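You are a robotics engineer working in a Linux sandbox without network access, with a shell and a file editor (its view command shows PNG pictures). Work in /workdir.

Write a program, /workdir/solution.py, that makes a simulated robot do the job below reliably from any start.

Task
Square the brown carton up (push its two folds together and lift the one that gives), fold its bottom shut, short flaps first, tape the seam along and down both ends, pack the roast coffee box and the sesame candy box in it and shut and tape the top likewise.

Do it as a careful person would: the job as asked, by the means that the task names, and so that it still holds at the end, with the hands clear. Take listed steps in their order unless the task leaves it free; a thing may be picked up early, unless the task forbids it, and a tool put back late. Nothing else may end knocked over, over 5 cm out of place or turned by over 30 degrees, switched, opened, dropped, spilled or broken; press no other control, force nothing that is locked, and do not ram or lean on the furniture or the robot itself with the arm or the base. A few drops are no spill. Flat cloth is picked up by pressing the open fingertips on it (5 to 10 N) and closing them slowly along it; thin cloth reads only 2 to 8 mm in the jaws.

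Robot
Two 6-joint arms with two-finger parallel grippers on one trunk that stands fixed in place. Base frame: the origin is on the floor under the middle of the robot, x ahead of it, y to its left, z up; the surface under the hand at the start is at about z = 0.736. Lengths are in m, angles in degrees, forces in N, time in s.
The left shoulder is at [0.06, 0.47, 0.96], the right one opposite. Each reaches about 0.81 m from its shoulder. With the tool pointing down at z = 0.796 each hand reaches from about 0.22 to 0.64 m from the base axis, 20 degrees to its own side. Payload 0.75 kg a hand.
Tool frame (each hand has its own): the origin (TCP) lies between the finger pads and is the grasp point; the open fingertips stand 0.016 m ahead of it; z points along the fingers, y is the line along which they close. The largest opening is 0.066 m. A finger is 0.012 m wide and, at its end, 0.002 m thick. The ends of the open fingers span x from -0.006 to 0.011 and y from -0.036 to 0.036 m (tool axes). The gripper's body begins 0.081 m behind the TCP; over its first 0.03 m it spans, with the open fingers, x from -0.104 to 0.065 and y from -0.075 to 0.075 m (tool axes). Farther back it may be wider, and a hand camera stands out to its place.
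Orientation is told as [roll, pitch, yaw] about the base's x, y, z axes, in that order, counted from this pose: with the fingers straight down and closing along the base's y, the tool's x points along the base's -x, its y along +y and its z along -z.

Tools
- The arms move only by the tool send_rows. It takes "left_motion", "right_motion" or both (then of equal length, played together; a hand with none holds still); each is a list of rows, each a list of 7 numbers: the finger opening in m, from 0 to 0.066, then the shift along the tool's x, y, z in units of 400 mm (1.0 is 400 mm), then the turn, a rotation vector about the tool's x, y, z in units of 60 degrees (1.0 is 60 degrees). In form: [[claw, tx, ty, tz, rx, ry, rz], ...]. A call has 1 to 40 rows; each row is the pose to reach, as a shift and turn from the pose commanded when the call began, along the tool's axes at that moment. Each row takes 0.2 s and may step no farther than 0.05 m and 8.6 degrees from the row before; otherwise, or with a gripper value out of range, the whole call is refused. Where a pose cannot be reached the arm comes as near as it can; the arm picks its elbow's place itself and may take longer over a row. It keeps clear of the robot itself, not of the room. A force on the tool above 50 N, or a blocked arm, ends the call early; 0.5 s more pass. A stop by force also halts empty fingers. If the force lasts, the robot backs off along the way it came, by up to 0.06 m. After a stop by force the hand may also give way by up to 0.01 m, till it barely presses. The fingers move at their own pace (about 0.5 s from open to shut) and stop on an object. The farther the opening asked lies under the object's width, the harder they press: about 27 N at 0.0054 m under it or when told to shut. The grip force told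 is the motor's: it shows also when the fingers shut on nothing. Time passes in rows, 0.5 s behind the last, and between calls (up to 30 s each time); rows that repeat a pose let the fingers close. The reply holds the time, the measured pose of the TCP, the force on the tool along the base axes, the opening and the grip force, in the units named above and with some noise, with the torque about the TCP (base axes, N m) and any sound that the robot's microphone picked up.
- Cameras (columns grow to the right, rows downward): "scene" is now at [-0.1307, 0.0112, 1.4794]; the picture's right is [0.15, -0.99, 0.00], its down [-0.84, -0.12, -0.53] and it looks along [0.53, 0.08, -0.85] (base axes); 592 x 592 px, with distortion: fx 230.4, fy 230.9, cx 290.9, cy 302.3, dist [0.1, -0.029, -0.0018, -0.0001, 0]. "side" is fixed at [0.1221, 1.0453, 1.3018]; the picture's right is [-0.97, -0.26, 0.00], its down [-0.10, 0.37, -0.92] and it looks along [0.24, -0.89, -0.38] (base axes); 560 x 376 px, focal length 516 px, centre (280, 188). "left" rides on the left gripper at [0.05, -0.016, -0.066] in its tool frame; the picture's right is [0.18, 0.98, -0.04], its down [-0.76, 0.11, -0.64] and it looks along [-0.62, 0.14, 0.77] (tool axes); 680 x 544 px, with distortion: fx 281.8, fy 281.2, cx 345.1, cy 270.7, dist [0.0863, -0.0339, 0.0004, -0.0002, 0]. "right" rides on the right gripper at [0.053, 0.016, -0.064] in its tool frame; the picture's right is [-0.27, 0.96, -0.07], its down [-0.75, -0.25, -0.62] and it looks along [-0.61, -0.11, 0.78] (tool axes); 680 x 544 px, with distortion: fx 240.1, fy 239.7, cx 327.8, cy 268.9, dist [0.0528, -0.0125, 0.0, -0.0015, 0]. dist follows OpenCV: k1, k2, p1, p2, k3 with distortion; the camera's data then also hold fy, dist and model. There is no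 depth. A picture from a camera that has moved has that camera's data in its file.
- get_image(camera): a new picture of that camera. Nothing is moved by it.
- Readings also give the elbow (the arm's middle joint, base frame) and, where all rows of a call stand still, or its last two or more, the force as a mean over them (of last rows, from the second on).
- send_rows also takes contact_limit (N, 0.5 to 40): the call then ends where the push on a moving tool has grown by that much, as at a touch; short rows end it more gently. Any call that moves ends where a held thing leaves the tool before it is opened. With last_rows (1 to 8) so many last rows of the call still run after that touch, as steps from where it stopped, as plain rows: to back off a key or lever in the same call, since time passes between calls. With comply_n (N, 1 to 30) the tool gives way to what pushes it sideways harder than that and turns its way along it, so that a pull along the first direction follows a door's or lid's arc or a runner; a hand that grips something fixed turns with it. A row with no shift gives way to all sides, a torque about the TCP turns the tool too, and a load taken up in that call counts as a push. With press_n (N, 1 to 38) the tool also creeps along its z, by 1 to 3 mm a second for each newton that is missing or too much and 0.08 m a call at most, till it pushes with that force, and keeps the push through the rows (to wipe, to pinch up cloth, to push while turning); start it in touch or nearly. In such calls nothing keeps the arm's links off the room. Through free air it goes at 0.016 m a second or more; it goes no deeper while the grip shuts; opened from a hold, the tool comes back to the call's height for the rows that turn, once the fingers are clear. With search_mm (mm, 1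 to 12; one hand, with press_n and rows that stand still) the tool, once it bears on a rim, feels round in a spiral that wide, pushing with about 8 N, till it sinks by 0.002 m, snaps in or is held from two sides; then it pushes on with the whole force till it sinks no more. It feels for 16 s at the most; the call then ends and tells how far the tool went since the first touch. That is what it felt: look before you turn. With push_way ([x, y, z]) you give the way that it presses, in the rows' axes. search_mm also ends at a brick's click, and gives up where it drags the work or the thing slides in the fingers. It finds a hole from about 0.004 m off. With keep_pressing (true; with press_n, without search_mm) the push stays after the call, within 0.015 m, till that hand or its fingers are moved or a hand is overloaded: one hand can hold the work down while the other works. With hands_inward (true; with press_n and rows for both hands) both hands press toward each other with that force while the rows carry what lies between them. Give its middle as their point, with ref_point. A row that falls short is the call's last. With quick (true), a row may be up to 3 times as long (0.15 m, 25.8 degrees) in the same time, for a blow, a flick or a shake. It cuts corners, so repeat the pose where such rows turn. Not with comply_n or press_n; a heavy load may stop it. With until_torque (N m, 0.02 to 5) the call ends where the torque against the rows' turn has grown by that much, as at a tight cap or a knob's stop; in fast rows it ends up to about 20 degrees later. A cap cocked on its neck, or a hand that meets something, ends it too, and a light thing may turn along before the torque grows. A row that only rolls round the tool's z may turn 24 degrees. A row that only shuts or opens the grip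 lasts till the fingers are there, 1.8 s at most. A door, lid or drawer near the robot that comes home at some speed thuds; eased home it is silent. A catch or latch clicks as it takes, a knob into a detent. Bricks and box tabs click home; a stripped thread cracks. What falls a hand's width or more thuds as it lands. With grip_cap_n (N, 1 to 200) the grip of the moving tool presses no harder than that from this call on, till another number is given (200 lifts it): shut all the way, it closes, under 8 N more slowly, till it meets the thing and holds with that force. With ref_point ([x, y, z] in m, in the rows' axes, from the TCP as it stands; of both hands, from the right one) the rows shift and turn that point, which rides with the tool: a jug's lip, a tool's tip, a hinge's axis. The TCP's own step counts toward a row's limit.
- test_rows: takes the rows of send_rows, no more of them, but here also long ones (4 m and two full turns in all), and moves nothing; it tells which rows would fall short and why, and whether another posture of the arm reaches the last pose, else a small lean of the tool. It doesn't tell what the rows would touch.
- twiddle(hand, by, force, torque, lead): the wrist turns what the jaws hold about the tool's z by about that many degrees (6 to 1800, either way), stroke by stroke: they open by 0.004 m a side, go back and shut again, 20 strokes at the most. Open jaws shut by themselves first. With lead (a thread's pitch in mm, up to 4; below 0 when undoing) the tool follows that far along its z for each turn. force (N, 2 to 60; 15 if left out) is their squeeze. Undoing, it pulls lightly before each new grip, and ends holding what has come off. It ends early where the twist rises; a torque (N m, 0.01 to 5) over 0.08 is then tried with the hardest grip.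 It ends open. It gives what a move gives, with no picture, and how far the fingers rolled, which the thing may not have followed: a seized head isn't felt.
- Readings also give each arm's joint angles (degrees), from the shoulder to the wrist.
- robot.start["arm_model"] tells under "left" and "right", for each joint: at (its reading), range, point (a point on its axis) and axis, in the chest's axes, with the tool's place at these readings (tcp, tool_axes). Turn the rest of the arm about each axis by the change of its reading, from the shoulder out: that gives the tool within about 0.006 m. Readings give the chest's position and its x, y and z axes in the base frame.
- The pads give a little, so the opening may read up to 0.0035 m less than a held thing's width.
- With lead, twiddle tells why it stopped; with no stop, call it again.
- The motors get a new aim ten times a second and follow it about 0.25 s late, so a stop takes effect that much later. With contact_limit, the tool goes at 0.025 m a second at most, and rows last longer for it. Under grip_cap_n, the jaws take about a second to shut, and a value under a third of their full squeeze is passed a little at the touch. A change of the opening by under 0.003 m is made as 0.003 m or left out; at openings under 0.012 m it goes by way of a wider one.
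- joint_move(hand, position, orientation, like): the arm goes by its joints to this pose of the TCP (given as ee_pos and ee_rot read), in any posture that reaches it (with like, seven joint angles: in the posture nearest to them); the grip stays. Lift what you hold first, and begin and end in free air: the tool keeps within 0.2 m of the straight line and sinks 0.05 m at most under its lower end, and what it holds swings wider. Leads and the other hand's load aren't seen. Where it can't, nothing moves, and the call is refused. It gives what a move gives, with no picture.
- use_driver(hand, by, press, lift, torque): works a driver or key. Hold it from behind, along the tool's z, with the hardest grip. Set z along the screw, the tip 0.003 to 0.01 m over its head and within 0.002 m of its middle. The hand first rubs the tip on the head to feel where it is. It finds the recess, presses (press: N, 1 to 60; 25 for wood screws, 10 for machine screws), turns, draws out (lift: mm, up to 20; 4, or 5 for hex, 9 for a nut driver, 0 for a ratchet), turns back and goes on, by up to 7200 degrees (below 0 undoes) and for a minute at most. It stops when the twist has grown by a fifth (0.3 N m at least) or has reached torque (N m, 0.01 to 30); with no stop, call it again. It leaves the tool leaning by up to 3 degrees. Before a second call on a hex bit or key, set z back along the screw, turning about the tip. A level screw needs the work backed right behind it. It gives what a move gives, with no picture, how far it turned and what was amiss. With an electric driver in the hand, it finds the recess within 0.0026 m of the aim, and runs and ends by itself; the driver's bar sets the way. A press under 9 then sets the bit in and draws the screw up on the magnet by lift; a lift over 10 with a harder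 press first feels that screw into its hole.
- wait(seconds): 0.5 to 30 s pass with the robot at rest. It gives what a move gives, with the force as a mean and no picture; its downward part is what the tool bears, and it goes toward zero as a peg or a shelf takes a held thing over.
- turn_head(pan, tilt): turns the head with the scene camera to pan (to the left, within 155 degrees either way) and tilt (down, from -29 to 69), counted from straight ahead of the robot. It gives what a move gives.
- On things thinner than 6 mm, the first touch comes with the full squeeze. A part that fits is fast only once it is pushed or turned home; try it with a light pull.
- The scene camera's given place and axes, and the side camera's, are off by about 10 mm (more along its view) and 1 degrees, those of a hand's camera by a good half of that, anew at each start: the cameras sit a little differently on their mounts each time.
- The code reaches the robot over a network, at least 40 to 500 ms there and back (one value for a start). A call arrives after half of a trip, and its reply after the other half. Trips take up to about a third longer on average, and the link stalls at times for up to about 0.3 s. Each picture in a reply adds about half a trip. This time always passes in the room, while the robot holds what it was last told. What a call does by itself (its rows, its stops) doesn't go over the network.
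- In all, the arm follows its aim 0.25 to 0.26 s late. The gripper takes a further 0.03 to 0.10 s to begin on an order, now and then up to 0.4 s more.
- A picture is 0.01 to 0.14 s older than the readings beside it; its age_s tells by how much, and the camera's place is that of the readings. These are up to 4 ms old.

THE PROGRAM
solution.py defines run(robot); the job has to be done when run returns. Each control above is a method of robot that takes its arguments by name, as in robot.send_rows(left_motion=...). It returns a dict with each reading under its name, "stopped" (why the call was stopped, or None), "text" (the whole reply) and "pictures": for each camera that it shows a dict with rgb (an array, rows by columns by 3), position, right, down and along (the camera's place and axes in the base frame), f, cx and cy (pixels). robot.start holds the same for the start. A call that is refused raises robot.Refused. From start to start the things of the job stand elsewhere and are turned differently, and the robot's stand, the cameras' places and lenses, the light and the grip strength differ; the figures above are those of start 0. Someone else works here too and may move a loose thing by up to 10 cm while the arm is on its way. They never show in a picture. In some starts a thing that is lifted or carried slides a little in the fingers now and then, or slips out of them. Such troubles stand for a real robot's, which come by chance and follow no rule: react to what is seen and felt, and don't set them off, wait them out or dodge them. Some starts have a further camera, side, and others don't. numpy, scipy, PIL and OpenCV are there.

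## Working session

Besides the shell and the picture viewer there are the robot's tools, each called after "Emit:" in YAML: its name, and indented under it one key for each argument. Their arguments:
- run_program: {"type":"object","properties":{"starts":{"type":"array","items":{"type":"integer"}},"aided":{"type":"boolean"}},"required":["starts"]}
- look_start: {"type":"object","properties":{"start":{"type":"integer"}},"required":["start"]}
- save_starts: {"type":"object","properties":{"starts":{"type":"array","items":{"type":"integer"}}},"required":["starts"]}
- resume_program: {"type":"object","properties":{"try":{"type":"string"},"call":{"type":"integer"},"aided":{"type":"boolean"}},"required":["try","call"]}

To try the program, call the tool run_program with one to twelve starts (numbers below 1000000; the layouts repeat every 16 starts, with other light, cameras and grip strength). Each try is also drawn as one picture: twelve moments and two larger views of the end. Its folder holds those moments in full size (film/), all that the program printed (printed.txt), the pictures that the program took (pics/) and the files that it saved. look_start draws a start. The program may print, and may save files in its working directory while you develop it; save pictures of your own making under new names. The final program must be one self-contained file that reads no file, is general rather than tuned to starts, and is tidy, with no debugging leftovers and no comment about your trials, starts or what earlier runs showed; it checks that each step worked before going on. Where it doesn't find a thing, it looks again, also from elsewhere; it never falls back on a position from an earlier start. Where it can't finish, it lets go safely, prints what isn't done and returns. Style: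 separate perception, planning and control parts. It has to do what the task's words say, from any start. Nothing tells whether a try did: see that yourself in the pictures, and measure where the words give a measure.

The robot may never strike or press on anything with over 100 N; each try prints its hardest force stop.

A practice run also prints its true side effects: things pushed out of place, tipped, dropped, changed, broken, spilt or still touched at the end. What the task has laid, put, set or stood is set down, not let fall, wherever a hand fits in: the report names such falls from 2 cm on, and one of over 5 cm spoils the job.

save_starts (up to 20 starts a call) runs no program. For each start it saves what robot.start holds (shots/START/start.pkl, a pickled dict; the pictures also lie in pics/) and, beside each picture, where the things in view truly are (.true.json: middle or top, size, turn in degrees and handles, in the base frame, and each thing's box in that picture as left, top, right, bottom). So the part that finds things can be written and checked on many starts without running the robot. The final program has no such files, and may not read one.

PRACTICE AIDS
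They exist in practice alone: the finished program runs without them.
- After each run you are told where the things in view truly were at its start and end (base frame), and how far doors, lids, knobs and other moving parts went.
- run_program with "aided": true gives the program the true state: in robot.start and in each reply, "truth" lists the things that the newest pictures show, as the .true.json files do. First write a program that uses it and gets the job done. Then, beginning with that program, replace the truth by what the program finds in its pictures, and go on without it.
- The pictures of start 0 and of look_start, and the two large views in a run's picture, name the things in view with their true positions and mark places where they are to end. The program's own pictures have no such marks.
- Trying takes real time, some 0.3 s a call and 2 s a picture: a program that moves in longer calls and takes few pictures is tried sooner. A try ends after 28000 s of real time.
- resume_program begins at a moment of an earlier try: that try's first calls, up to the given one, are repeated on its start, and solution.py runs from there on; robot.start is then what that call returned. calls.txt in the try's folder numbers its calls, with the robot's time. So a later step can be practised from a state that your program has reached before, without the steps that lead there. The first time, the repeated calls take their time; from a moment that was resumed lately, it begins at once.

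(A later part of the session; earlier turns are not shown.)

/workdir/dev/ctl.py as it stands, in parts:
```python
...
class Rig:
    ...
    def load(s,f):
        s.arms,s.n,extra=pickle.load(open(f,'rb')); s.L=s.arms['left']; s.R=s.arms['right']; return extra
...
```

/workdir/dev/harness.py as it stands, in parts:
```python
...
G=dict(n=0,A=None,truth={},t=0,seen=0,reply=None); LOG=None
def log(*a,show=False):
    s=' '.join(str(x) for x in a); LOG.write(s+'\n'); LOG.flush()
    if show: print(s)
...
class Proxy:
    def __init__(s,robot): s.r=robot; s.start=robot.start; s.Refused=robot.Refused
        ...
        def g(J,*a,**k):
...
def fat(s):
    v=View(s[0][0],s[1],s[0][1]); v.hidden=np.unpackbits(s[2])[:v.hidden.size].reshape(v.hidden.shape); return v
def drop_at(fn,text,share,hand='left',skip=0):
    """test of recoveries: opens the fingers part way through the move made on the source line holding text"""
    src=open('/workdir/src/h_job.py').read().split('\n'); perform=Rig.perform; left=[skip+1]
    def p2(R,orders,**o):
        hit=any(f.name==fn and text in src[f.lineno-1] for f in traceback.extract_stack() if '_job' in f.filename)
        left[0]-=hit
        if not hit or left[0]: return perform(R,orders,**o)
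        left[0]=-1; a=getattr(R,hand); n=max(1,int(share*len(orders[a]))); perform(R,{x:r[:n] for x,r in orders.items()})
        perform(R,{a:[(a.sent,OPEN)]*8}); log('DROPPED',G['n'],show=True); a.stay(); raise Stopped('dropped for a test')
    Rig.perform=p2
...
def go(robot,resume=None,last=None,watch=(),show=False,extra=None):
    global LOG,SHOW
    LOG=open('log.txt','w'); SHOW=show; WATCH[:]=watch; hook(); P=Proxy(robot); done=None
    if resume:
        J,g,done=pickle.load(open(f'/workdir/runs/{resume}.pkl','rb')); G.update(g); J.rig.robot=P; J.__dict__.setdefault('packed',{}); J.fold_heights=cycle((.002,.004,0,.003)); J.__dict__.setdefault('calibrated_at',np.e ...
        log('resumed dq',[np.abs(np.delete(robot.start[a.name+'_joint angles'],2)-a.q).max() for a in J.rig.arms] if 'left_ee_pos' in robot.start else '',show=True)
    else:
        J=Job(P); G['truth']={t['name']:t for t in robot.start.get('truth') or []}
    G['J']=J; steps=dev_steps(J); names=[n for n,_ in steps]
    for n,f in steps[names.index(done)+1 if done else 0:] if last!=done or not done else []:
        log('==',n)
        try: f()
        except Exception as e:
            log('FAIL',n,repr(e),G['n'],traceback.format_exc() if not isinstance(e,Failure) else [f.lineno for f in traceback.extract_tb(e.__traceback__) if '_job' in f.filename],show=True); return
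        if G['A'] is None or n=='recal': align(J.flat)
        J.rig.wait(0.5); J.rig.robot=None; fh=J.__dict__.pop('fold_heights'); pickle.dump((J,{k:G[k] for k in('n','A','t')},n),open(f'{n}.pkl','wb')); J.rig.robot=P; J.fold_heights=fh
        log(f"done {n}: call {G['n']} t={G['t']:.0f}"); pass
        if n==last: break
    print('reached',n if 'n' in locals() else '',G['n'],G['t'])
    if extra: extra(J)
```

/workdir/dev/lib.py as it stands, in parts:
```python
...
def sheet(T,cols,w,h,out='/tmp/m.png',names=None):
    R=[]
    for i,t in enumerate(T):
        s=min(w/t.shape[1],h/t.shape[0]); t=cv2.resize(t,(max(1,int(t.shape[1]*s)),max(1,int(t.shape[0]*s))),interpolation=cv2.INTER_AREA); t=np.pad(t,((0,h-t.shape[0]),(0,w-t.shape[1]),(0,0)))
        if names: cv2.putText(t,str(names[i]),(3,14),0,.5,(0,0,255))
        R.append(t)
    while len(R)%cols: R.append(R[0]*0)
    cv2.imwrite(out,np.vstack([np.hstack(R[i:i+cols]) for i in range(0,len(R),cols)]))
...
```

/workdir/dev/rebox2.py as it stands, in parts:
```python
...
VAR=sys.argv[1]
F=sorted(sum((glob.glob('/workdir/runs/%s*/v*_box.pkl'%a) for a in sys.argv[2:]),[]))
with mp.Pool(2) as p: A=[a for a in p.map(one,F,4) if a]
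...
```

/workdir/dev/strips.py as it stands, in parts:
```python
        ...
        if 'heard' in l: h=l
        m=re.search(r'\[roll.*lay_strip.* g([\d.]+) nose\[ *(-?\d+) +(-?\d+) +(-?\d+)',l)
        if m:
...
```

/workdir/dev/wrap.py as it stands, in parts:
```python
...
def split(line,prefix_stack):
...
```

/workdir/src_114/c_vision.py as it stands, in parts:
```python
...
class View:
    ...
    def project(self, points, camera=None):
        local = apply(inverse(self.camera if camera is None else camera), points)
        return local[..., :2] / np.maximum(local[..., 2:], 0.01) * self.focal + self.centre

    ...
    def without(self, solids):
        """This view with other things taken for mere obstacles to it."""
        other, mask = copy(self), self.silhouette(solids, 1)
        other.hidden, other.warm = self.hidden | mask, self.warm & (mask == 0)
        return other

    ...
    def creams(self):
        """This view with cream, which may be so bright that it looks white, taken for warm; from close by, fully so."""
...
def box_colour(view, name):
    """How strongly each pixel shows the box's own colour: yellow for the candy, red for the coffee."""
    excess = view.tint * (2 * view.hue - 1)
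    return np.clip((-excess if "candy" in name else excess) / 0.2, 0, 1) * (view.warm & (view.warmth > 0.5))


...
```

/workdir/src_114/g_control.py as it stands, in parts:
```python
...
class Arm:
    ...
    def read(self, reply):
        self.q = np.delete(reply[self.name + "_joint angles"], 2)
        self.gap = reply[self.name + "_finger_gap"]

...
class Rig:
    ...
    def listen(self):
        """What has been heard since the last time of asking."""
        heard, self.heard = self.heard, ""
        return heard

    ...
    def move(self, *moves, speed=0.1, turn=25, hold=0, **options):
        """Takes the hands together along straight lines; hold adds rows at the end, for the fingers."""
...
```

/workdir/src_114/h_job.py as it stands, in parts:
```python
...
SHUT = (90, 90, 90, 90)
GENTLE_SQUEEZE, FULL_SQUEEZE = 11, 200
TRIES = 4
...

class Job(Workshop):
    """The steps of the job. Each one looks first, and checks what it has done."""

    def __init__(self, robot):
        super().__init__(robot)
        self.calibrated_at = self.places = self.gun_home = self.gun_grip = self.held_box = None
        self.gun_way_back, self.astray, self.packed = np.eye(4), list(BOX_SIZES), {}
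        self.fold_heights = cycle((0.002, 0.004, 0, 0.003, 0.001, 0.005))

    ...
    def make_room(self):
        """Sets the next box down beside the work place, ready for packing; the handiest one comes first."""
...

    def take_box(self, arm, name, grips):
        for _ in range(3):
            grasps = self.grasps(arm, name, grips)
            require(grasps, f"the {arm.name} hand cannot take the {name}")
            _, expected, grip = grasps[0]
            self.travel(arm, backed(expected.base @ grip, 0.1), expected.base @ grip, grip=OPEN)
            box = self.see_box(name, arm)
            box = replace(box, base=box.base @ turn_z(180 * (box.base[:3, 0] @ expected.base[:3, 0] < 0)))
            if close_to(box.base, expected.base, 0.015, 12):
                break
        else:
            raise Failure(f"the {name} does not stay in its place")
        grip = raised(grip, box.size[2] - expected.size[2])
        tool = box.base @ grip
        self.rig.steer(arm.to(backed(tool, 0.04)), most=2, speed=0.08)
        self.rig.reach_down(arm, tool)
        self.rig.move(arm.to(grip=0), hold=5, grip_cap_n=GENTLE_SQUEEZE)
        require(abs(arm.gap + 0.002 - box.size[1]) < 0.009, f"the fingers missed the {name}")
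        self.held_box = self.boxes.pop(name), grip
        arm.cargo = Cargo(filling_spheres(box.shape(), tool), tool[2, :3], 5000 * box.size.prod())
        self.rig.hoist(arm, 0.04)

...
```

Emit:
run_program:
  starts: [231,232,233]
  aided: true

```text
start 231: the program ran to its end; ended at 1179 s after 744 calls; force stops 0; side effects: none; picture: runs/115_start231/film.png
truly, at the start (base frame, m): brown carton middle [0.405, -0.184, 0.744], turned -79.0 degrees; roast coffee box middle [0.41, 0.041, 0.774], turned -62.0 degrees; brown carton inside top [0.361, -0.193, 0.821], turned -79.0 degrees; sesame candy box middle [0.589, -0.058, 0.764], turned -98.0 degrees; brown carton back wall middle [0.433, -0.332, 0.753], turned to 178.0 degrees (shut 90.0, open 0.0); brown carton back bottom flap middle [0.346, -0.348, 0.753], turned to 0.0 degrees (shut 90.0, open 0.0); brown carton back top flap middle [0.52, -0.315, 0.753], turned to 0.0 degrees (shut 90.0, open 0.0); brown carton front bottom flap middle [0.318, -0.201, 0.744], turned to 0.0 degrees (shut 90.0, open 0.0); brown carton left wall middle [0.398, -0.15, 0.751], turned to 2.0 degrees (shut 90.0, open 0.0); brown carton left bottom flap middle [0.315, -0.166, 0.751], turned to 0.0 degrees (shut 90.0, open 0.0); brown carton left top flap middle [0.482, -0.134, 0.751], turned to 0.0 degrees (shut 90.0, open 0.0); brown carton front top flap middle [0.492, -0.168, 0.744], turned to 0.0 degrees (shut 90.0, open 0.0); red tape gun middle [0.482, -0.599, 0.771], turned -38.0 degrees
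truly, at the end (base frame, m): brown carton middle [0.366, -0.139, 0.795], turned 155.0 degrees; roast coffee box middle [0.337, -0.039, 0.782], turned -114.0 degrees; sesame candy box middle [0.41, -0.071, 0.769], turned -114.0 degrees; red tape gun middle [0.486, -0.599, 0.771], turned -38.0 degrees
truly, parts that move: brown carton back wall turns from 90 (shut) to 0 (open) degrees: 178 at the start, 45 to 178 on the way, 92.5 at the end; brown carton back bottom flap turns from 90 (shut) to 0 (open) degrees: 0 at the start, -25.3 to 90.5 on the way, 90 at the end; brown carton back top flap turns from 90 (shut) to 0 (open) degrees: 0 at the start, -26.1 to 90.5 on the way, 90.3 at the end; brown carton front bottom flap turns from 90 (shut) to 0 (open) degrees: 0 at the start, -82.7 to 90.3 on the way, 90 at the end; brown carton left wall turns from 90 (shut) to 0 (open) degrees: 2 at the start, 2 to 135 on the way, 87.5 at the end; brown carton left bottom flap turns from 90 (shut) to 0 (open) degrees: 0 at the start, -5 to 100.9 on the way, 89.7 at the end; brown carton left top flap turns from 90 (shut) to 0 (open) degrees: 0 at the start, -0.9 to 103.6 on the way, 90 at the end; brown carton front top flap turns from 90 (shut) to 0 (open) degrees: 0 at the start, -82.4 to 90.3 on the way, 90.3 at the end
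STOP 529 swing:132<travel:139<lower_box:836 stopped in row 4 (left hand): the held thing left the tool; the commanded pose is now the measured one
530 Trying again, because stopped in row 4 (left hand): the held thing left the tool; the comm
reached park 744 1179.0

start 232: the program ran to its end; ended at 1082 s after 660 calls; force stops 0; side effects: parcel coffee broken; parcel candy broken; picture: runs/115_start232/film.png
truly, at the start (base frame, m): brown carton middle [0.355, -0.161, 0.733], turned -106.0 degrees; roast coffee box middle [0.484, 0.013, 0.759], turned -1.0 degrees; brown carton inside top [0.312, -0.149, 0.809], turned -106.0 degrees; sesame candy box middle [0.359, 0.098, 0.75], turned 5.0 degrees; brown carton back top flap middle [0.399, -0.329, 0.742], turned to 0.0 degrees (shut 90.0, open 0.0); brown carton back wall middle [0.313, -0.305, 0.742], turned to 178.0 degrees (shut 90.0, open 0.0); brown carton right top flap middle [0.385, -0.362, 0.735], turned to -0.0 degrees (shut 90.0, open 0.0); brown carton right wall middle [0.304, -0.339, 0.735], turned to 2.0 degrees (shut 90.0, open 0.0); brown carton left bottom flap middle [0.283, -0.104, 0.739], turned to 0.0 degrees (shut 90.0, open 0.0); brown carton back bottom flap middle [0.228, -0.281, 0.742], turned to 0.0 degrees (shut 90.0, open 0.0); brown carton front top flap middle [0.44, -0.185, 0.733], turned to 0.0 degrees (shut 90.0, open 0.0); brown carton right bottom flap middle [0.222, -0.315, 0.735], turned to -0.0 degrees (shut 90.0, open 0.0); brown carton left top flap middle [0.446, -0.15, 0.739], turned to 0.0 degrees (shut 90.0, open 0.0); brown carton left wall middle [0.364, -0.127, 0.739], turned to 2.0 degrees (shut 90.0, open 0.0); brown carton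 front bottom flap middle [0.269, -0.136, 0.733], turned to 0.0 degrees (shut 90.0, open 0.0); red tape gun middle [0.355, -0.547, 0.76], turned 5.0 degrees
truly, at the end (base frame, m): brown carton middle [0.346, -0.006, 0.783], turned 155.0 degrees; roast coffee box middle [0.534, 0.409, 0.759], turned -8.0 degrees; brown carton inside top [0.378, 0.063, 0.739], turned 155.0 degrees; sesame candy box middle [0.337, 0.407, 0.75], turned -13.0 degrees; red tape gun middle [0.432, -0.544, 0.76], turned 5.0 degrees
truly, parts that move: brown carton back top flap turns from 90 (shut) to 0 (open) degrees: 0 at the start, -25.5 to 2.6 on the way, -11.9 at the end; brown carton back wall turns from 90 (shut) to 0 (open) degrees: 178 at the start, 45 to 178 on the way, 92.5 at the end; brown carton right top flap turns from 90 (shut) to 0 (open) degrees: -0 at the start, -0 to -0 on the way, -0 at the end; brown carton right wall turns from 90 (shut) to 0 (open) degrees: 2 at the start, 2 to 135 on the way, 87.5 at the end; brown carton left bottom flap turns from 90 (shut) to 0 (open) degrees: 0 at the start, -5.1 to 102.6 on the way, 89.9 at the end; brown carton back bottom flap turns from 90 (shut) to 0 (open) degrees: 0 at the start, -24.2 to 90.7 on the way, 90.2 at the end; brown carton front top flap turns from 90 (shut) to 0 (open) degrees: 0 at the start, -82.9 to 1.6 on the way, -47.6 at the end; brown carton right bottom flap turns from 90 (shut) to 0 (open) degrees: -0 at the start, -1.7 to 104.9 on the way, 89.9 at the end
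218 Trying again, because the roast coffee box is not to be seen
254 Trying again, because the roast coffee box is not to be seen
STOP 364 fold_short_flaps:527<fold:578 stopped in row 3 (left hand): the held thing left the tool; the commanded pose is now the measured one
570 Trying again, because the roast coffee box is not to be seen
600 Trying again, because the roast coffee box is not to be seen
630 Trying again, because the roast coffee box is not to be seen
FAIL coffee Failure('the roast coffee box is not to be seen') 660 [916, 853, 95, 80]

start 233: the program ran to its end; ended at 1290 s after 692 calls; force stops 0; side effects: gift carton back top is still touched; gift carton front top is still touched; picture: runs/115_start233/film.png
truly, at the start (base frame, m): brown carton middle [0.375, -0.104, 0.739], turned -29.0 degrees; roast coffee box middle [0.578, 0.057, 0.766], turned 120.0 degrees; brown carton inside top [0.353, -0.143, 0.816], turned -29.0 degrees; sesame candy box middle [0.268, 0.178, 0.757], turned -150.0 degrees; brown carton left bottom flap middle [0.303, -0.161, 0.746], turned to 0.0 degrees (shut 90.0, open 0.0); brown carton front bottom flap middle [0.332, -0.182, 0.739], turned to 0.0 degrees (shut 90.0, open 0.0); brown carton left wall middle [0.344, -0.087, 0.746], turned to 2.0 degrees (shut 90.0, open 0.0); yellow lantern pane middle [0.364, 0.954, 0.797], turned -88.0 degrees; red lantern pane middle [0.419, 0.957, 0.797], turned -88.0 degrees; brown carton left top flap middle [0.385, -0.012, 0.746], turned to 0.0 degrees (shut 90.0, open 0.0); brown carton back bottom flap middle [0.463, -0.254, 0.749], turned to 0.0 degrees (shut 90.0, open 0.0); green lantern pane middle [0.475, 0.959, 0.797], turned -88.0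 degrees; brown carton front top flap middle [0.418, -0.026, 0.739], turned to 0.0 degrees (shut 90.0, open 0.0); brown carton back wall middle [0.506, -0.176, 0.749], turned to 178.0 degrees (shut 90.0, open 0.0); brown carton right bottom flap middle [0.496, -0.267, 0.742], turned to -0.0 degrees (shut 90.0, open 0.0); brown carton back top flap middle [0.549, -0.098, 0.749], turned to 0.0 degrees (shut 90.0, open 0.0)
truly, at the end (base frame, m): brown carton middle [0.352, -0.14, 0.79], turned 155.0 degrees; roast coffee box middle [0.327, -0.041, 0.773], turned 66.0 degrees; brown carton inside top [0.385, -0.071, 0.745], turned 155.0 degrees; sesame candy box middle [0.4, -0.073, 0.762], turned -115.0 degrees; brown carton right top flap middle [0.317, -0.038, 0.837], turned to 90.0 degrees (shut 90.0, open 0.0); brown carton back top flap middle [0.399, -0.034, 0.84], turned to 90.3 degrees (shut 90.0, open 0.0); brown carton right wall middle [0.283, -0.022, 0.79], turned to 88.8 degrees (shut 90.0, open 0.0); brown carton front top flap middle [0.368, -0.106, 0.841], turned to 90.3 degrees (shut 90.0, open 0.0); brown carton right bottom flap middle [0.317, -0.038, 0.743], turned to 89.7 degrees (shut 90.0, open 0.0); brown carton back wall middle [0.415, 0.0, 0.79], turned to 91.2 degrees (shut 90.0, open 0.0); brown carton back bottom flap middle [0.399, -0.034, 0.739], turned to 90.0 degrees (shut 90.0, open 0.0); brown carton left top flap middle [0.45, -0.102, 0.837], turned to 90.0 degrees (shut 90.0, open 0.0); brown carton front bottom flap middle [0.368, -0.106, 0.739], turned to 90.0 degrees (shut 90.0, open 0.0); brown carton left bottom flap middle [0.45, -0.102, 0.743], turned to 89.7 degrees (shut 90.0, open 0.0); brown carton left wall middle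 [0.485, -0.118, 0.79], turned to 88.8 degrees (shut 90.0, open 0.0); red tape gun middle [0.448, -0.237, 0.787], turned -176.0 degrees
truly, parts that move: brown carton left bottom flap turns from 90 (shut) to 0 (open) degrees: 0 at the start, -5.1 to 101.5 on the way, 89.7 at the end; brown carton front bottom flap turns from 90 (shut) to 0 (open) degrees: 0 at the start, -82.6 to 90.3 on the way, 90 at the end; brown carton left wall turns from 90 (shut) to 0 (open) degrees: 2 at the start, 2 to 135 on the way, 88.8 at the end; brown carton left top flap turns from 90 (shut) to 0 (open) degrees: 0 at the start, -0.5 to 103.6 on the way, 90 at the end; brown carton back bottom flap turns from 90 (shut) to 0 (open) degrees: 0 at the start, -23.8 to 90.7 on the way, 90 at the end; brown carton front top flap turns from 90 (shut) to 0 (open) degrees: 0 at the start, -82.1 to 90.3 on the way, 90.3 at the end; brown carton back wall turns from 90 (shut) to 0 (open) degrees: 178 at the start, 45 to 178 on the way, 91.2 at the end; brown carton right bottom flap turns from 90 (shut) to 0 (open) degrees: -0 at the start, -1.2 to 104 on the way, 89.7 at the end
633 Trying again, because the tape does not take
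STOP 656 swing:132<travel:139<bring_gun:653 heard: thud stopped in row 34 (right hand): the held thing left the tool; the commanded pose is now the measured one
657 Trying again, because stopped in row 34 (right hand): the held thing left the tool; the co
675 Trying again, because the tape gun is not to be seen
FAIL tape2 Failure('the tape gun is not to be seen') 692 [916, 767, 681, 99, 80]
```

```bash
cd /workdir; grep -n -B3 -A2 "heard.*crack" runs/115_start232/log.txt | cut -c1-150 | head -30; for s in 231 232 233; do echo == $s; grep -E "take_box:24[6-9]|take_box:25|release_box|grip_gun:592" runs/115_start$s/log.txt | grep -v see_ | sed -E 's/^ *([0-9]+) [0-9]+s \[([a-z_]+:[0-9]+).* (g[0-9.-]+\/.*N).*/\1 \2 \3;/' | head -22 | tr '\n' ' '; echo; done
```

```text
35-  75 127s [take_box:246<set_aside:284<make_room:222] l [366  93 772] lag[-1  2 -1] F[-3  4  2] g65.9/0N
36-  76 128s [take_box:246<set_aside:284<make_room:222] l [369  92 760] lag[-1  3 -1] F[-3  4  2] g65.9/0N
37-  77 132s [take_box:247<set_aside:284<make_room:222] l [371  92 760] lag[-3  3  0] F[-2  4  3] g43.1/8N
38:  heard 78 crack
39-  78 133s [take_box:251<set_aside:284<make_room:222] l [372  90 790] lag[-4  5 -5] F[ 2 -3 -5] g42.0/8N
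40-  79 134s [take_box:251<set_aside:284<make_room:222] l [371  91 803] lag[-2  4 -4] F[ 1 -2 -4] g41.6/9N
--
56-  97 159s [take_box:247<set_aside:284<make_room:222] l [496   7 779] lag[-2  2 -1] F[-2  3  2] g45.5/9N
57-  98 161s [take_box:251<set_aside:284<make_room:222] l [496   7 808] lag[-2  2 -5] F[ 3 -6 -4] g44.5/8N
58-  99 162s [take_box:251<set_aside:284<make_room:222] l [496   7 824] lag[-2  3 -6] F[ 2 -3 -5] g44.1/9N
59:  heard 100 crack
60-  100 165s [swing:132<travel:139<put_box:271] l [545 406 815] lag[ 0 -1  3] F[0 0 0] g43.7/8N
61-  101 167s [put_box:272<set_aside:286<make_room:222] l [544 407 787] lag[ 1 -2  3] F[0 0 1] g43.5/9N
== 231
76 take_box:246 g65.9/0N; 77 take_box:246 g65.9/0N; 78 take_box:247 g54.2/9N; 79 take_box:251 g54.2/9N; 80 take_box:251 g54.2/9N; 84 release_box:255 g54.2/10N; 85 release_box:256 g65.9/0N; 86 release_box:257 g65.9/0N; 97 take_box:246 g65.9/0N; 98 take_box:246 g65.9/0N; 99 take_box:247 g52.3/9N; 100 take_box:251 g52.3/9N; 101 take_box:251 g52.3/9N; 105 release_box:255 g52.3/9N; 106 release_box:256 g65.9/0N; 107 release_box:257 g65.9/0N; 115 take_box:246 g65.9/0N; 116 take_box:246 g65.9/0N; 117 take_box:247 g52.3/9N; 118 take_box:251 g52.3/9N; 119 take_box:251 g52.3/9N; 123 release_box:255 g52.3/9N; 
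== 232
75 take_box:246 g65.9/0N; 76 take_box:246 g65.9/0N; 77 take_box:247 g43.1/8N; 78 take_box:251 g42.0/8N; 79 take_box:251 g41.6/9N; 83 release_box:255 g40.9/9N; 84 release_box:256 g54.9/0N; 85 release_box:257 g54.9/0N; 95 take_box:246 g65.9/0N; 96 take_box:246 g65.9/0N; 97 take_box:247 g45.5/9N; 98 take_box:251 g44.5/8N; 99 take_box:251 g44.1/9N; 103 release_box:255 g43.5/8N; 104 release_box:256 g57.5/0N; 105 release_box:257 g57.5/0N; 435 grip_gun:592 g21.7/29N; 448 grip_gun:592 g21.8/29N; 
== 233
75 take_box:246 g66.1/0N; 76 take_box:246 g66.1/0N; 77 take_box:247 g48.6/11N; 78 take_box:251 g48.6/11N; 79 take_box:251 g48.6/10N; 83 release_box:255 g48.6/10N; 84 release_box:256 g62.6/0N; 85 release_box:257 g62.6/0N; 95 take_box:246 g65.8/0N; 96 take_box:246 g65.8/0N; 97 take_box:247 g46.5/10N; 98 take_box:251 g46.5/10N; 99 take_box:251 g46.5/10N; 103 release_box:255 g46.9/10N; 104 release_box:256 g60.9/0N; 105 release_box:257 g60.9/0N; 360 grip_gun:592 g22.0/29N; 463 take_box:246 g66.1/0N; 464 take_box:246 g66.1/0N; 465 take_box:247 g48.6/10N; 466 take_box:251 g48.6/10N; 467 take_box:251 g48.6/10N; 
```

```bash
cd /workdir/dev; cat > gaps.py <<'E'
"""true box width less the gap at closing and at release"""
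from harness import *
import glob
for r in sorted(sum((glob.glob(f'/workdir/runs/{a}') for a in sys.argv[1:]),[])):
    W={}
    if not os.path.exists(r+'/log.txt'): continue
    for f in glob.glob(r+'/v*_box.pkl')[:3]:
        try: W.update({n[:5]:sorted(t['size'][:2])[0]*1e3 for n,t in pickle.load(open(f,'rb'))['truth'].items() if n.endswith('box') and 'size' in t})
        except Exception: pass
    out=[];name=None;G_=[]
    for l in open(r+'/log.txt'):
        if ' see_box [take_box' in l and 'FAILED' not in l: name=l.split('] ')[1][:5]; G_=[]
        m=re.search(r' g([\d.]+)',l)
        if name and m and l.startswith('  '):
            if float(m[1])<60: G_.append(float(m[1]))
            if 'release_box' in l:
                if G_: out.append(f'{name[0]}{W.get(name,0)-G_[0]:.1f}>{W.get(name,0)-G_[-1]:.1f}')
                name=None
    if out: print(r[14:].replace('start',''),*out,end=' | ')
E
python3 gaps.py '081*' '094*' '102*' '110*' '113*' '115*'; echo; grep -l crack ../runs/*/log.txt | cut -d/ -f3 | tr '\n' ' '; grep -h -B2 -A2 crack ../runs/081_start6/log.txt ../runs/081_start25/log.txt | sed -E 's/<.*F\[/ F[/' | head -12
```

```text
081_12 r1.2>1.8 s1.1>1.7 | 081_25 r2.3>15.1 s2.6>16.8 | 081_4 s0.8>1.2 r0.9>1.5 r0.9>1.5 r0.9>1.3 s0.8>1.2 | 081_5 s0.0>0.3 r0.0>0.3 | 081_6 r1.4>4.9 | 081_8 r0.3>0.9 s1.2>2.0 r0.3>1.1 s1.2>1.8 | 094_48 s2.2>2.2 r1.9>1.9 r1.9>2.2 s2.2>2.5 | 094_58 r0.3>0.3 s0.5>0.5 r0.3>0.3 s0.5>0.5 | 094_59 r0.9>0.9 s1.0>1.0 r0.9>0.9 s1.0>1.0 | 094_60 r1.1>1.1 s1.0>1.0 r1.1>1.1 s1.2>1.0 | 094_61 r0.8>0.8 s0.8>0.8 r0.8>0.8 s0.8>0.8 | 094_62 r1.0>1.0 s0.7>0.7 r1.0>1.0 s1.1>0.7 | 094_63 r2.1>2.1 s2.9>3.6 r2.3>3.0 s3.6>3.6 | 094_67 s1.1>1.1 r0.8>0.8 r1.2>1.2 s1.1>1.1 | 094_72 r0.1>0.1 s0.9>0.6 r0.1>0.1 s0.9>0.9 | 094_73 r0.2>0.2 s-0.2>-0.2 r0.2>0.2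 s-0.2>-0.2 | 102_74 r0.9>0.9 s0.7>0.7 r0.9>0.9 s0.7>0.7 | 102_75 r1.0>1.0 s1.0>1.0 r1.0>1.0 s1.0>1.0 | 102_76 r0.8>0.8 s0.9>0.6 r0.8>0.8 s0.9>0.6 | 102_77 r0.7>0.7 s0.5>0.5 r0.7>0.7 s0.5>0.5 | 102_78 r0.3>0.3 s0.2>0.2 r0.3>0.3 s0.2>0.2 | 102_79 r0.4>0.4 s0.4>0.4 r0.6>0.6 s0.4>0.4 | 102_80 s1.1>0.9 r0.7>0.7 | 102_81 r1.2>1.2 s1.2>1.2 r1.2>1.2 s1.2>1.2 | 102_82 s0.4>0.4 r0.3>0.1 r0.3>0.3 r0.3>0.3 | 102_83 s0.9>0.9 r0.5>0.5 r0.5>0.5 s0.9>0.9 | 102_84 s0.9>0.9 r0.9>0.9 r0.9>0.9 r0.9>0.9 s0.9>0.9 | 102_85 s0.4>50.0 s0.4>0.4 r0.4>0.4 r0.4>0.4 s0.4>0.4 | 110_76 r0.8>0.8 s0.9>0.9 r0.8>0.8 s0.9>0.9 | 110_80 s1.1>1.1 r0.7>0.7 r0.7>0.7 s1.1>1.1 | 110_82 s0.4>0.4 r0.3>0.1 r0.3>0.3 s0.4>0.4 | 110_86 s1.4>1.4 r1.3>1.5 r1.3>1.3 s1.2>1.2 | 110_87 r0.7>0.7 s0.8>0.8 s0.8>0.5 r0.7>0.7 s0.8>0.8 | 110_88 r0.8>0.8 s1.6>1.6 r0.8>1.0 s1.8>1.6 | 110_89 r0.2>0.2 s0.2>0.2 r0.2>0.2 s0.2>0.2 | 110_90 r1.4>1.4 s1.2>1.2 r1.4>1.4 s1.2>1.2 | 110_91 r0.8>0.8 s0.8>0.8 r0.8>0.8 s0.8>0.8 | 110_92 r0.9>0.9 s0.8>0.8 r1.1>1.1 s1.1>1.1 | 110_93 r1.3>1.3 s1.5>1.5 r1.3>1.3 s1.5>1.5 | 110_94 r0.0>0.0 s0.2>0.2 r0.0>0.0 s0.2>0.2 | 113_214 s1.1>1.0 r1.2>1.2 | 115_231 r0.8>0.8 s0.7>0.7 s0.7>0.7 r0.8>0.8 s0.7>0.7 | 115_232 s3.9>6.1 r2.5>4.5 | 115_233 r0.4>0.4 s0.5>0.1 r0.4>0.4 s0.1>0.1 | 
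081_start25 081_start6 115_start232   86 147s [take_box:204 F[1 0 3] g65.9
  87 150s [take_box:205 F[0 1 2] g49.6
  heard 88 crack
  88 152s [take_box:207 F[ 2 -1  6] g46.1
  89 153s [take_box:210 F[ 1  0 -7] g46.1
--
  76 127s [take_box:204 F[-8  6  1] g66.1
  77 131s [take_box:205 F[-2  2  2] g46.7
  heard 78 crack
  78 132s [take_box:207 F[-4  2  2] g38.6
  79 134s [take_box:210 F[ 2  0 -5] g35.1
--
```

```bash
cd /workdir; grep "^done" runs/115_start232/log.txt | tr '\n' ';'; echo; grep "^done" runs/115_start233/log.txt | tr '\n' ';'; echo; grep -n -A1 "_GRIPS = " src/f_poses.py | grep -v GUN; cat > solution.py <<'E'
import sys; sys.path.insert(0,'/workdir/dev')
from harness import *
import lib
def extra(J):
    lib.GENTLE_SQUEEZE=5
    def hoist(arm,h):
        for cap in (5,6,7,8,9,10,7):
            o=[]
            for _ in range(3):
                J.rig.move(arm.to(grip=0),hold=5,grip_cap_n=cap); o.append(f"{arm.gap*1e3:.1f}/{G['reply'][arm.name+'_gripper_force']}")
            print(cap,*o,J.rig.listen().split(),round(G['t']))
        raise SystemError
    J.rig.hoist=hoist
    try: J.make_room()
    except SystemError: pass
def run(robot): go(robot,resume='115_start232/places',last='places',extra=extra)
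E
```

```text
done cal: call 60 t=109;done places: call 67 t=116;done room1: call 87 t=146;done room: call 107 t=173;done lay: call 131 t=207;done recal: call 269 t=431;done open: call 294 t=466;done stand: call 311 t=498;done square: call 328 t=538;done fold: call 425 t=687;done tape: call 507 t=828;done turn: call 528 t=868;done splay: call 546 t=912;
done cal: call 60 t=122;done places: call 67 t=131;done room1: call 87 t=165;done room: call 107 t=201;done lay: call 131 t=242;done recal: call 197 t=381;done open: call 222 t=421;done stand: call 239 t=457;done square: call 256 t=500;done fold: call 350 t=667;done tape: call 416 t=794;done turn: call 437 t=839;done splay: call 455 t=886;done coffee: call 487 t=939;done candy: call 519 t=992;done fold2: call 610 t=1141;
13-                     for along, lean in ((-0.012, 0), (-0.012, 25), (-0.07, 0), (-0.09, -20), (-0.07, 40))
--
15:PACKING_GRIPS = [(-0.01, 7, 0)]
16:SHIFTING_GRIPS = list(product((0, -0.025, 0.025), (0, 15, 30, 45, 55), (0, -8, 8)))
17-
```

Emit:
resume_program:
  try: "115_start232"
  call: 67
  aided: true

```text
start 232: the program ran to its end; ended at 171 s after 31 calls; force stops 0; side effects: parcel candy broken; parcel candy is still touched; picture: runs/116_start232/film.png
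truly, at the start (base frame, m): brown carton middle [0.355, -0.161, 0.733], turned -106.0 degrees; roast coffee box middle [0.484, 0.013, 0.759], turned -1.0 degrees; brown carton inside top [0.312, -0.149, 0.809], turned -106.0 degrees; sesame candy box middle [0.359, 0.098, 0.75], turned 5.0 degrees; brown carton back top flap middle [0.399, -0.329, 0.742], turned to 0.0 degrees (shut 90.0, open 0.0); brown carton back wall middle [0.313, -0.305, 0.742], turned to 178.0 degrees (shut 90.0, open 0.0); brown carton right top flap middle [0.385, -0.362, 0.735], turned to -0.0 degrees (shut 90.0, open 0.0); brown carton right wall middle [0.304, -0.339, 0.735], turned to 2.0 degrees (shut 90.0, open 0.0); brown carton left bottom flap middle [0.283, -0.104, 0.739], turned to 0.0 degrees (shut 90.0, open 0.0); brown carton back bottom flap middle [0.228, -0.281, 0.742], turned to 0.0 degrees (shut 90.0, open 0.0); brown carton front top flap middle [0.44, -0.185, 0.733], turned to 0.0 degrees (shut 90.0, open 0.0); brown carton right bottom flap middle [0.222, -0.315, 0.735], turned to -0.0 degrees (shut 90.0, open 0.0); brown carton left top flap middle [0.446, -0.15, 0.739], turned to 0.0 degrees (shut 90.0, open 0.0); brown carton left wall middle [0.364, -0.127, 0.739], turned to 2.0 degrees (shut 90.0, open 0.0); brown carton front bottom flap middle [0.269, -0.136, 0.733], turned to 0.0 degrees (shut 90.0, open 0.0); red tape gun middle [0.355, -0.547, 0.76], turned 5.0 degrees
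truly, at the end (base frame, m): brown carton middle [0.355, -0.161, 0.733], turned -106.0 degrees; roast coffee box middle [0.484, 0.013, 0.759], turned -1.0 degrees; brown carton inside top [0.312, -0.149, 0.809], turned -106.0 degrees; sesame candy box middle [0.36, 0.093, 0.75], turned 5.0 degrees; brown carton left bottom flap middle [0.283, -0.104, 0.739], turned to 0.0 degrees (shut 90.0, open 0.0); brown carton left wall middle [0.364, -0.127, 0.739], turned to 2.0 degrees (shut 90.0, open 0.0); brown carton front bottom flap middle [0.269, -0.136, 0.733], turned to 0.0 degrees (shut 90.0, open 0.0); brown carton left top flap middle [0.446, -0.15, 0.739], turned to 0.0 degrees (shut 90.0, open 0.0); brown carton front top flap middle [0.44, -0.185, 0.733], turned to 0.0 degrees (shut 90.0, open 0.0); red tape gun middle [0.355, -0.547, 0.76], turned 5.0 degrees; brown carton back bottom flap middle [0.228, -0.281, 0.742], turned to 0.0 degrees (shut 90.0, open 0.0); brown carton back wall middle [0.313, -0.305, 0.742], turned to 178.0 degrees (shut 90.0, open 0.0); brown carton back top flap middle [0.399, -0.329, 0.742], turned to 0.0 degrees (shut 90.0, open 0.0); brown carton right top flap middle [0.385, -0.362, 0.735], turned to -0.0 degrees (shut 90.0, open 0.0); brown carton right bottom flap middle [0.222, -0.315, 0.735], turned to -0.0 degrees (shut 90.0, open 0.0); brown carton right wall middle [0.304, -0.339, 0.735], turned to 2.0 degrees (shut 90.0, open 0.0)
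truly, parts that move: brown carton back top flap turns from 90 (shut) to 0 (open) degrees: 0 at the start, 0 to 0 on the way, 0 at the end; brown carton back wall turns from 90 (shut) to 0 (open) degrees: 178 at the start, 178 to 178 on the way, 178 at the end; brown carton right top flap turns from 90 (shut) to 0 (open) degrees: -0 at the start, -0 to -0 on the way, -0 at the end; brown carton right wall turns from 90 (shut) to 0 (open) degrees: 2 at the start, 2 to 2 on the way, 2 at the end; brown carton left bottom flap turns from 90 (shut) to 0 (open) degrees: 0 at the start, 0 to 0 on the way, 0 at the end; brown carton back bottom flap turns from 90 (shut) to 0 (open) degrees: 0 at the start, 0 to 0 on the way, 0 at the end; brown carton front top flap turns from 90 (shut) to 0 (open) degrees: 0 at the start, 0 to 0 on the way, 0 at the end; brown carton right bottom flap turns from 90 (shut) to 0 (open) degrees: -0 at the start, -0 to -0 on the way, -0 at the end
resumed dq [np.float64(0.0), np.float64(0.0)]
reached  67 115.8
5 45.2/6.2 45.2/6.7 45.2/6.7 [] 137
6 45.2/6.2 45.2/6.6 45.2/5.9 [] 143
7 45.2/6.2 45.2/7.2 45.2/6.8 [] 148
8 45.2/6.2 45.2/7.0 45.2/6.2 [] 154
9 44.0/7.0 44.0/7.1 44.0/7.2 [] 160
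10 42.8/8.9 42.1/8.2 42.1/8.1 ['crack'] 165
7 42.1/7.6 42.1/7.7 42.1/8.3 [] 171
```

```bash
cd /workdir; sed -n '/^def box_colour/,/^def find_packed/p' src/c_vision.py; grep "see_box" runs/115_start232/log.txt | sed -E 's/\[[a-z_<:0-9]+\] //' | cut -c1-170 | sed -n '4,14p'; echo; awk '/== tape2/{p=1} p' runs/115_start233/log.txt | grep -E "see_held|lay_strip|heard|see_carton" | sed -E 's/ [a-z]{2,3}=-?[0-9]+//g; s/<tape:[0-9]+//' | cut -c1-170 | head -10
```

```text
def box_colour(view, name):
    """How strongly each pixel shows the box's own colour: yellow for the candy, red for the coffee."""
    excess = view.tint * (2 * view.hue - 1)
    return np.clip((-excess if "candy" in name else excess) / 0.2, 0, 1) * (view.warm & (view.warmth > 0.5))


def fit_box(views, colour, guess):
    """How well the views bear a box out that lies near the guess and shows its colour, and that box."""
    def shape(change):
        return guess.changed(change).shape()

    start = settle(views, shape, np.zeros(10), (0.01, 0.01, 0, 0, 0, 15, 0, 0, 0, 0))
    result = fit(views, shape, start, (0.02, 0.02, 0, 0, 0, 10, 0.025, 0.001, 0.0005, 0.0005), 4, settled=True)
    covered = views[0].silhouette(shape(result.values)) > views[0].hidden
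    needed = 0.6 if guess.base[0, 3] < WORK_DEPTH else 0.85
    plausible = result.support > needed and result.points >= 18 and colour[covered].sum() > 0.12 * covered.sum()
    return result.support * plausible, guess.changed(result.values)


def find_box(views, room, name):
    """A box lying on the bench on one of its long faces, or None."""
    size, colour = np.array(BOX_SIZES[name]), box_colour(views[0], name)
    views = [view.creams() for view in views]
    plan = Plan(views[0], room.bench + size[2] / 2)
    layer = colour + 0.25 * views[0].warm - 0.15, framed_rectangle(size[0] + 0.02, size[1] + 0.03, 0.04)
    untried = (room.inside > 0) | (Plan.GRID[0] < 0.35)
    best, found = 0, None
    for _ in range(3):
        x, y, angle = plan.match([layer], range(0, 180, 15), untried)
        untried &= np.hypot(Plan.GRID[0] - x, Plan.GRID[1] - y) > 0.09
        for order, odds in (([0, 1, 2], 1.0), ([0, 2, 1], 0.8)):
            support, box = fit_box(views, colour, Box(name, placed((x, y, room.bench, angle)), size[order]))
            if support * odds > best:
                best, found = support * odds, box
        if best > 0.88:
            break
    return found


def find_packed(view, carton, name):
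93 see_box roast  [0.494 0.009 0.729] -1 err [2 0 0] 0.2 size [1 1 1] sup [0.98, 0.68] 0.3s
218 see_box FAILED (the roast coffee box is not to be seen) guess  sup [0.4, 0.42, 0.4, 0.46, 0.35, 0.33, 0.45, 0.42, 0.43, 0.4, 0.3, 0.38, 0.42, 0.34, 0.38, 0.34, 0.1, 0
254 see_box FAILED (the roast coffee box is not to be seen) guess  sup [0.43, 0.45, 0.45, 0.44, 0.26, 0.38, 0.42, 0.42, 0.42, 0.4, 0.33, 0.35, 0.48, 0.35, 0.39, 0.34, 0.1
570 see_box FAILED (the roast coffee box is not to be seen) guess  sup [0.38, 0.42, 0.31, 0.3, 0.17, 0.17, 0.49, 0.44, 0.45, 0.42, 0.35, 0.36, 0.13, 0.34, 0.46, 0.34, 0.2
600 see_box FAILED (the roast coffee box is not to be seen) guess  sup [0.42, 0.42, 0.43, 0.46, 0.33, 0.43, 0.43, 0.42, 0.43, 0.42, 0.35, 0.38, 0.25, 0.34, 0.22, 0.34, 0.
630 see_box FAILED (the roast coffee box is not to be seen) guess  sup [0.47, 0.45, 0.47, 0.43, 0.35, 0.43, 0.45, 0.42, 0.49, 0.4, 0.29, 0.35, 0.2, 0.34, 0.28, 0.34, 0.21
660 see_box FAILED (the roast coffee box is not to be seen) guess  sup [0.4, 0.56, 0.45, 0.47, 0.35, 0.4, 0.4, 0.42, 0.43, 0.42, 0.33, 0.49, 0.48, 0.34, 0.47, 0.49, 0.2, 

623 see_carton [bring_gun:650] [ 0.388 -0.068  0.786] h-25.3 tilt0 c91 [90 90 90 90] err [ 0  1 -1][1 1 0][ 1  1 -1][0 1 0] | sup [0.96] 0.1s
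627 see_held_gun [bring_gun:654] in hand [-1 -1  4] [-0.8  0.3 -0.9] err [ 4  4 -2] handle [ 4  4 -2] sup [0.66, 0.66] 0.5s
  heard 628 thud
  628 1174s [lay_strip:702] r [ 519 -209 1017] lag[ -2  -3 -16] F[-4 -2  4] g25.9/28N nose[145 -71  -4]
  629 1176s [lay_strip:702] r [ 548 -143  977] lag[-1  6  2] F[-7 -5 -1] g25.2/28N nose[144  -6 -45]
  630 1177s [roll:697<lay_strip:704] r [ 536 -138  984] lag[-2  7 -5] F[ 8  0 -1] g23.8/28N nose[132  -4 -38]
  631 1178s [roll:697<lay_strip:706] r [ 520 -119  984] lag[ 14 -13  -5] F[ 7 -1 -1] g21.7/28N nose[102   6 -37]
  632 1179s [roll:697<lay_strip:706] r [ 519 -118  984] lag[ 15 -13  -6] F[ 6 -2 -2] g21.7/28N nose[101   6 -36]
  633 1180s [roll:697<lay_strip:706] r [ 516 -115  984] lag[ 18 -17  -5] F[ 6 -4 -3] g22.0/28N nose[ 95   8 -36]
655 see_carton [bring_gun:650] [ 0.388 -0.068  0.786] h-25.2 tilt0 c90 [90 90 90 90] err [ 0  1 -1][1 1 0][ 1  1 -1][0 1 0] | sup [0.97] 0.1s
```

```bash
cd /workdir; python3 - <<'E'
p='src/h_job.py'; s=open(p).read()
def sub(a,b):
    global s
    assert s.count(a)==1,(a,s.count(a)); s=s.replace(a,b)
sub("GENTLE_SQUEEZE, FULL_SQUEEZE = 11, 200","GENTLE_SQUEEZES, FULL_SQUEEZE = (6, 9, 10, 11), 200")
sub("        self.rig.move(arm.to(grip=0), hold=5, grip_cap_n=GENTLE_SQUEEZE)\n","        self.squeeze_box(arm)\n")
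sub("    def take_box(self",'''    def squeeze_box(self, arm):
        """Shuts the fingers softly and firms the grip by steps; a squeeze under which a box gave is not used again."""
        self.rig.move(arm.to(grip=0), hold=10, grip_cap_n=self.squeezes[0])
        width = arm.gap
        for count, squeeze in enumerate(self.squeezes[1:], 1):
            self.rig.move(arm.to(), hold=4, grip_cap_n=squeeze)
            if arm.gap < width - 0.0007:
                self.squeezes = self.squeezes[:count]
                return

    def take_box(self''')
a=s.index("class Job(Workshop)"); b=s.index("super().__init__(robot)\n",a)+len("super().__init__(robot)\n")
s=s[:b]+"        self.squeezes = GENTLE_SQUEEZES\n"+s[b:]
open(p,'w').write(s)
p='dev/harness.py'; s=open(p).read(); sub("J.__dict__.setdefault('packed',{});","J.__dict__.setdefault('squeezes',GENTLE_SQUEEZES);"); open(p,'w').write(s)
E
awk '$1>=634 && $1<=658' runs/115_start233/log.txt | grep -E "see_|grip_gun|return_gun|lift_gun|STOP" | sed -E 's/<[a-z_<:0-9]+\]/]/' | cut -c1-150 | head -16;  grep "heard.*thud" runs/115_start233/log.txt
cat > /tmp/a.py <<'E'
import sys; sys.path.insert(0,'/workdir/dev')
from harness import *
import glob
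d=pickle.load(open('/workdir/runs/115_start232/v218_box.pkl','rb'))
v=fat(d['views'][0]).without(d['things']); c=v.creams(); u,w=v.project(np.array([.545,.407,.77])).astype(int); T=[]
for im in (v.rgb[...,::-1]*170,c.tint*300+60,c.hidden*255,c.warm*255,box_colour(v,'coffee')*255):
    im=np.clip(im,0,255).astype(np.uint8)[w-25:w+25,u-25:u+25]; T.append(im if im.ndim==3 else cv2.cvtColor(im,cv2.COLOR_GRAY2BGR))
f=sorted(glob.glob('/workdir/runs/115_start233/v6*_gun.pkl'))[-1]; v=fat(pickle.load(open(f,'rb'))['views'][0]); u,w=v.project(np.array([.45,-.22,.78])).astype(int); T.append((v.rgb[w-50:w+50,u-50:u+50,::-1]*170).clip(0,255).astype(np.uint8))
sheet(T,6,210,210)
E
python3 /tmp/a.py
```

```text
  636 1190s [swing:132] r [ 469 -561  812] lag[-3 -1 -2] F[ 2 -1  1] g22.4/28N nose[ 352 -236  -17]
  637 1192s [return_gun:672] r [ 469 -566  777] lag[-3  4 -2] F[-4  2  2] g22.0/28N nose[ 356 -241  -54]
  638 1193s [return_gun:672] r [ 468 -565  762] lag[-2  3 -2] F[-4  2  1] g21.7/28N nose[ 353 -240  -68]
  639 1194s [release_gun:600] r [ 468 -565  761] lag[-2  3 -2] F[-1  1  0] g21.7/28N
  640 1196s [release_gun:601] r [ 468 -565  761] lag[-2  3 -2] F[0 1 0] g49.7/0N
  641 1197s [release_gun:602] r [ 467 -565  840] lag[-1  3 -1] F[ 0 -1 -4] g49.7/0N
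644 see_gun [lift_gun:634] [ 0.553 -0.434  0.734] 54 err [ 2  1 -1] handle [ 3  0 -1] sup [0.93, 0.19] 0.4s
  645 1209s [swing:132] r [ 540 -478  856] lag[ 2 -2 -1] F[1 0 1] g65.8/0N
648 see_gun [grip_gun:587] [ 0.553 -0.434  0.734] 54 err [ 1  1 -1] handle [ 2  1 -1] sup [0.88, 0.88] 0.6s
  649 1214s [grip_gun:590] r [ 539 -479  811] lag[2 0 0] F[1 0 2] g49.7/0N
  650 1216s [grip_gun:591] r [ 533 -486  763] lag[2 0 1] F[-4  2  2] g49.7/0N
  651 1218s [grip_gun:591] r [ 541 -480  757] lag[-1  1 -1] F[-4  1  3] g49.7/0N
  652 1220s [grip_gun:592] r [ 542 -480  757] lag[-2  1 -1] F[-3  1  3] g22.0/29N
  653 1222s [lift_gun:644] r [ 539 -480  815] lag[1 0 0] F[ 7 -2 -8] g22.0/28N nose[ 383 -133  -12]
655 see_carton [bring_gun:650] [ 0.388 -0.068  0.786] h-25.2 tilt0 c90 [90 90 90 90] err [ 0  1 -1][1 1 0][ 1  1 -1][0 1 0] | bbf=90 btf=90 bw=91 fbf=
  heard 628 thud
STOP 656 swing:132<travel:139<bring_gun:653 heard: thud stopped in row 34 (right hand): the held thing left the tool; the commanded pose is now the measured one
  heard 656 thud
```

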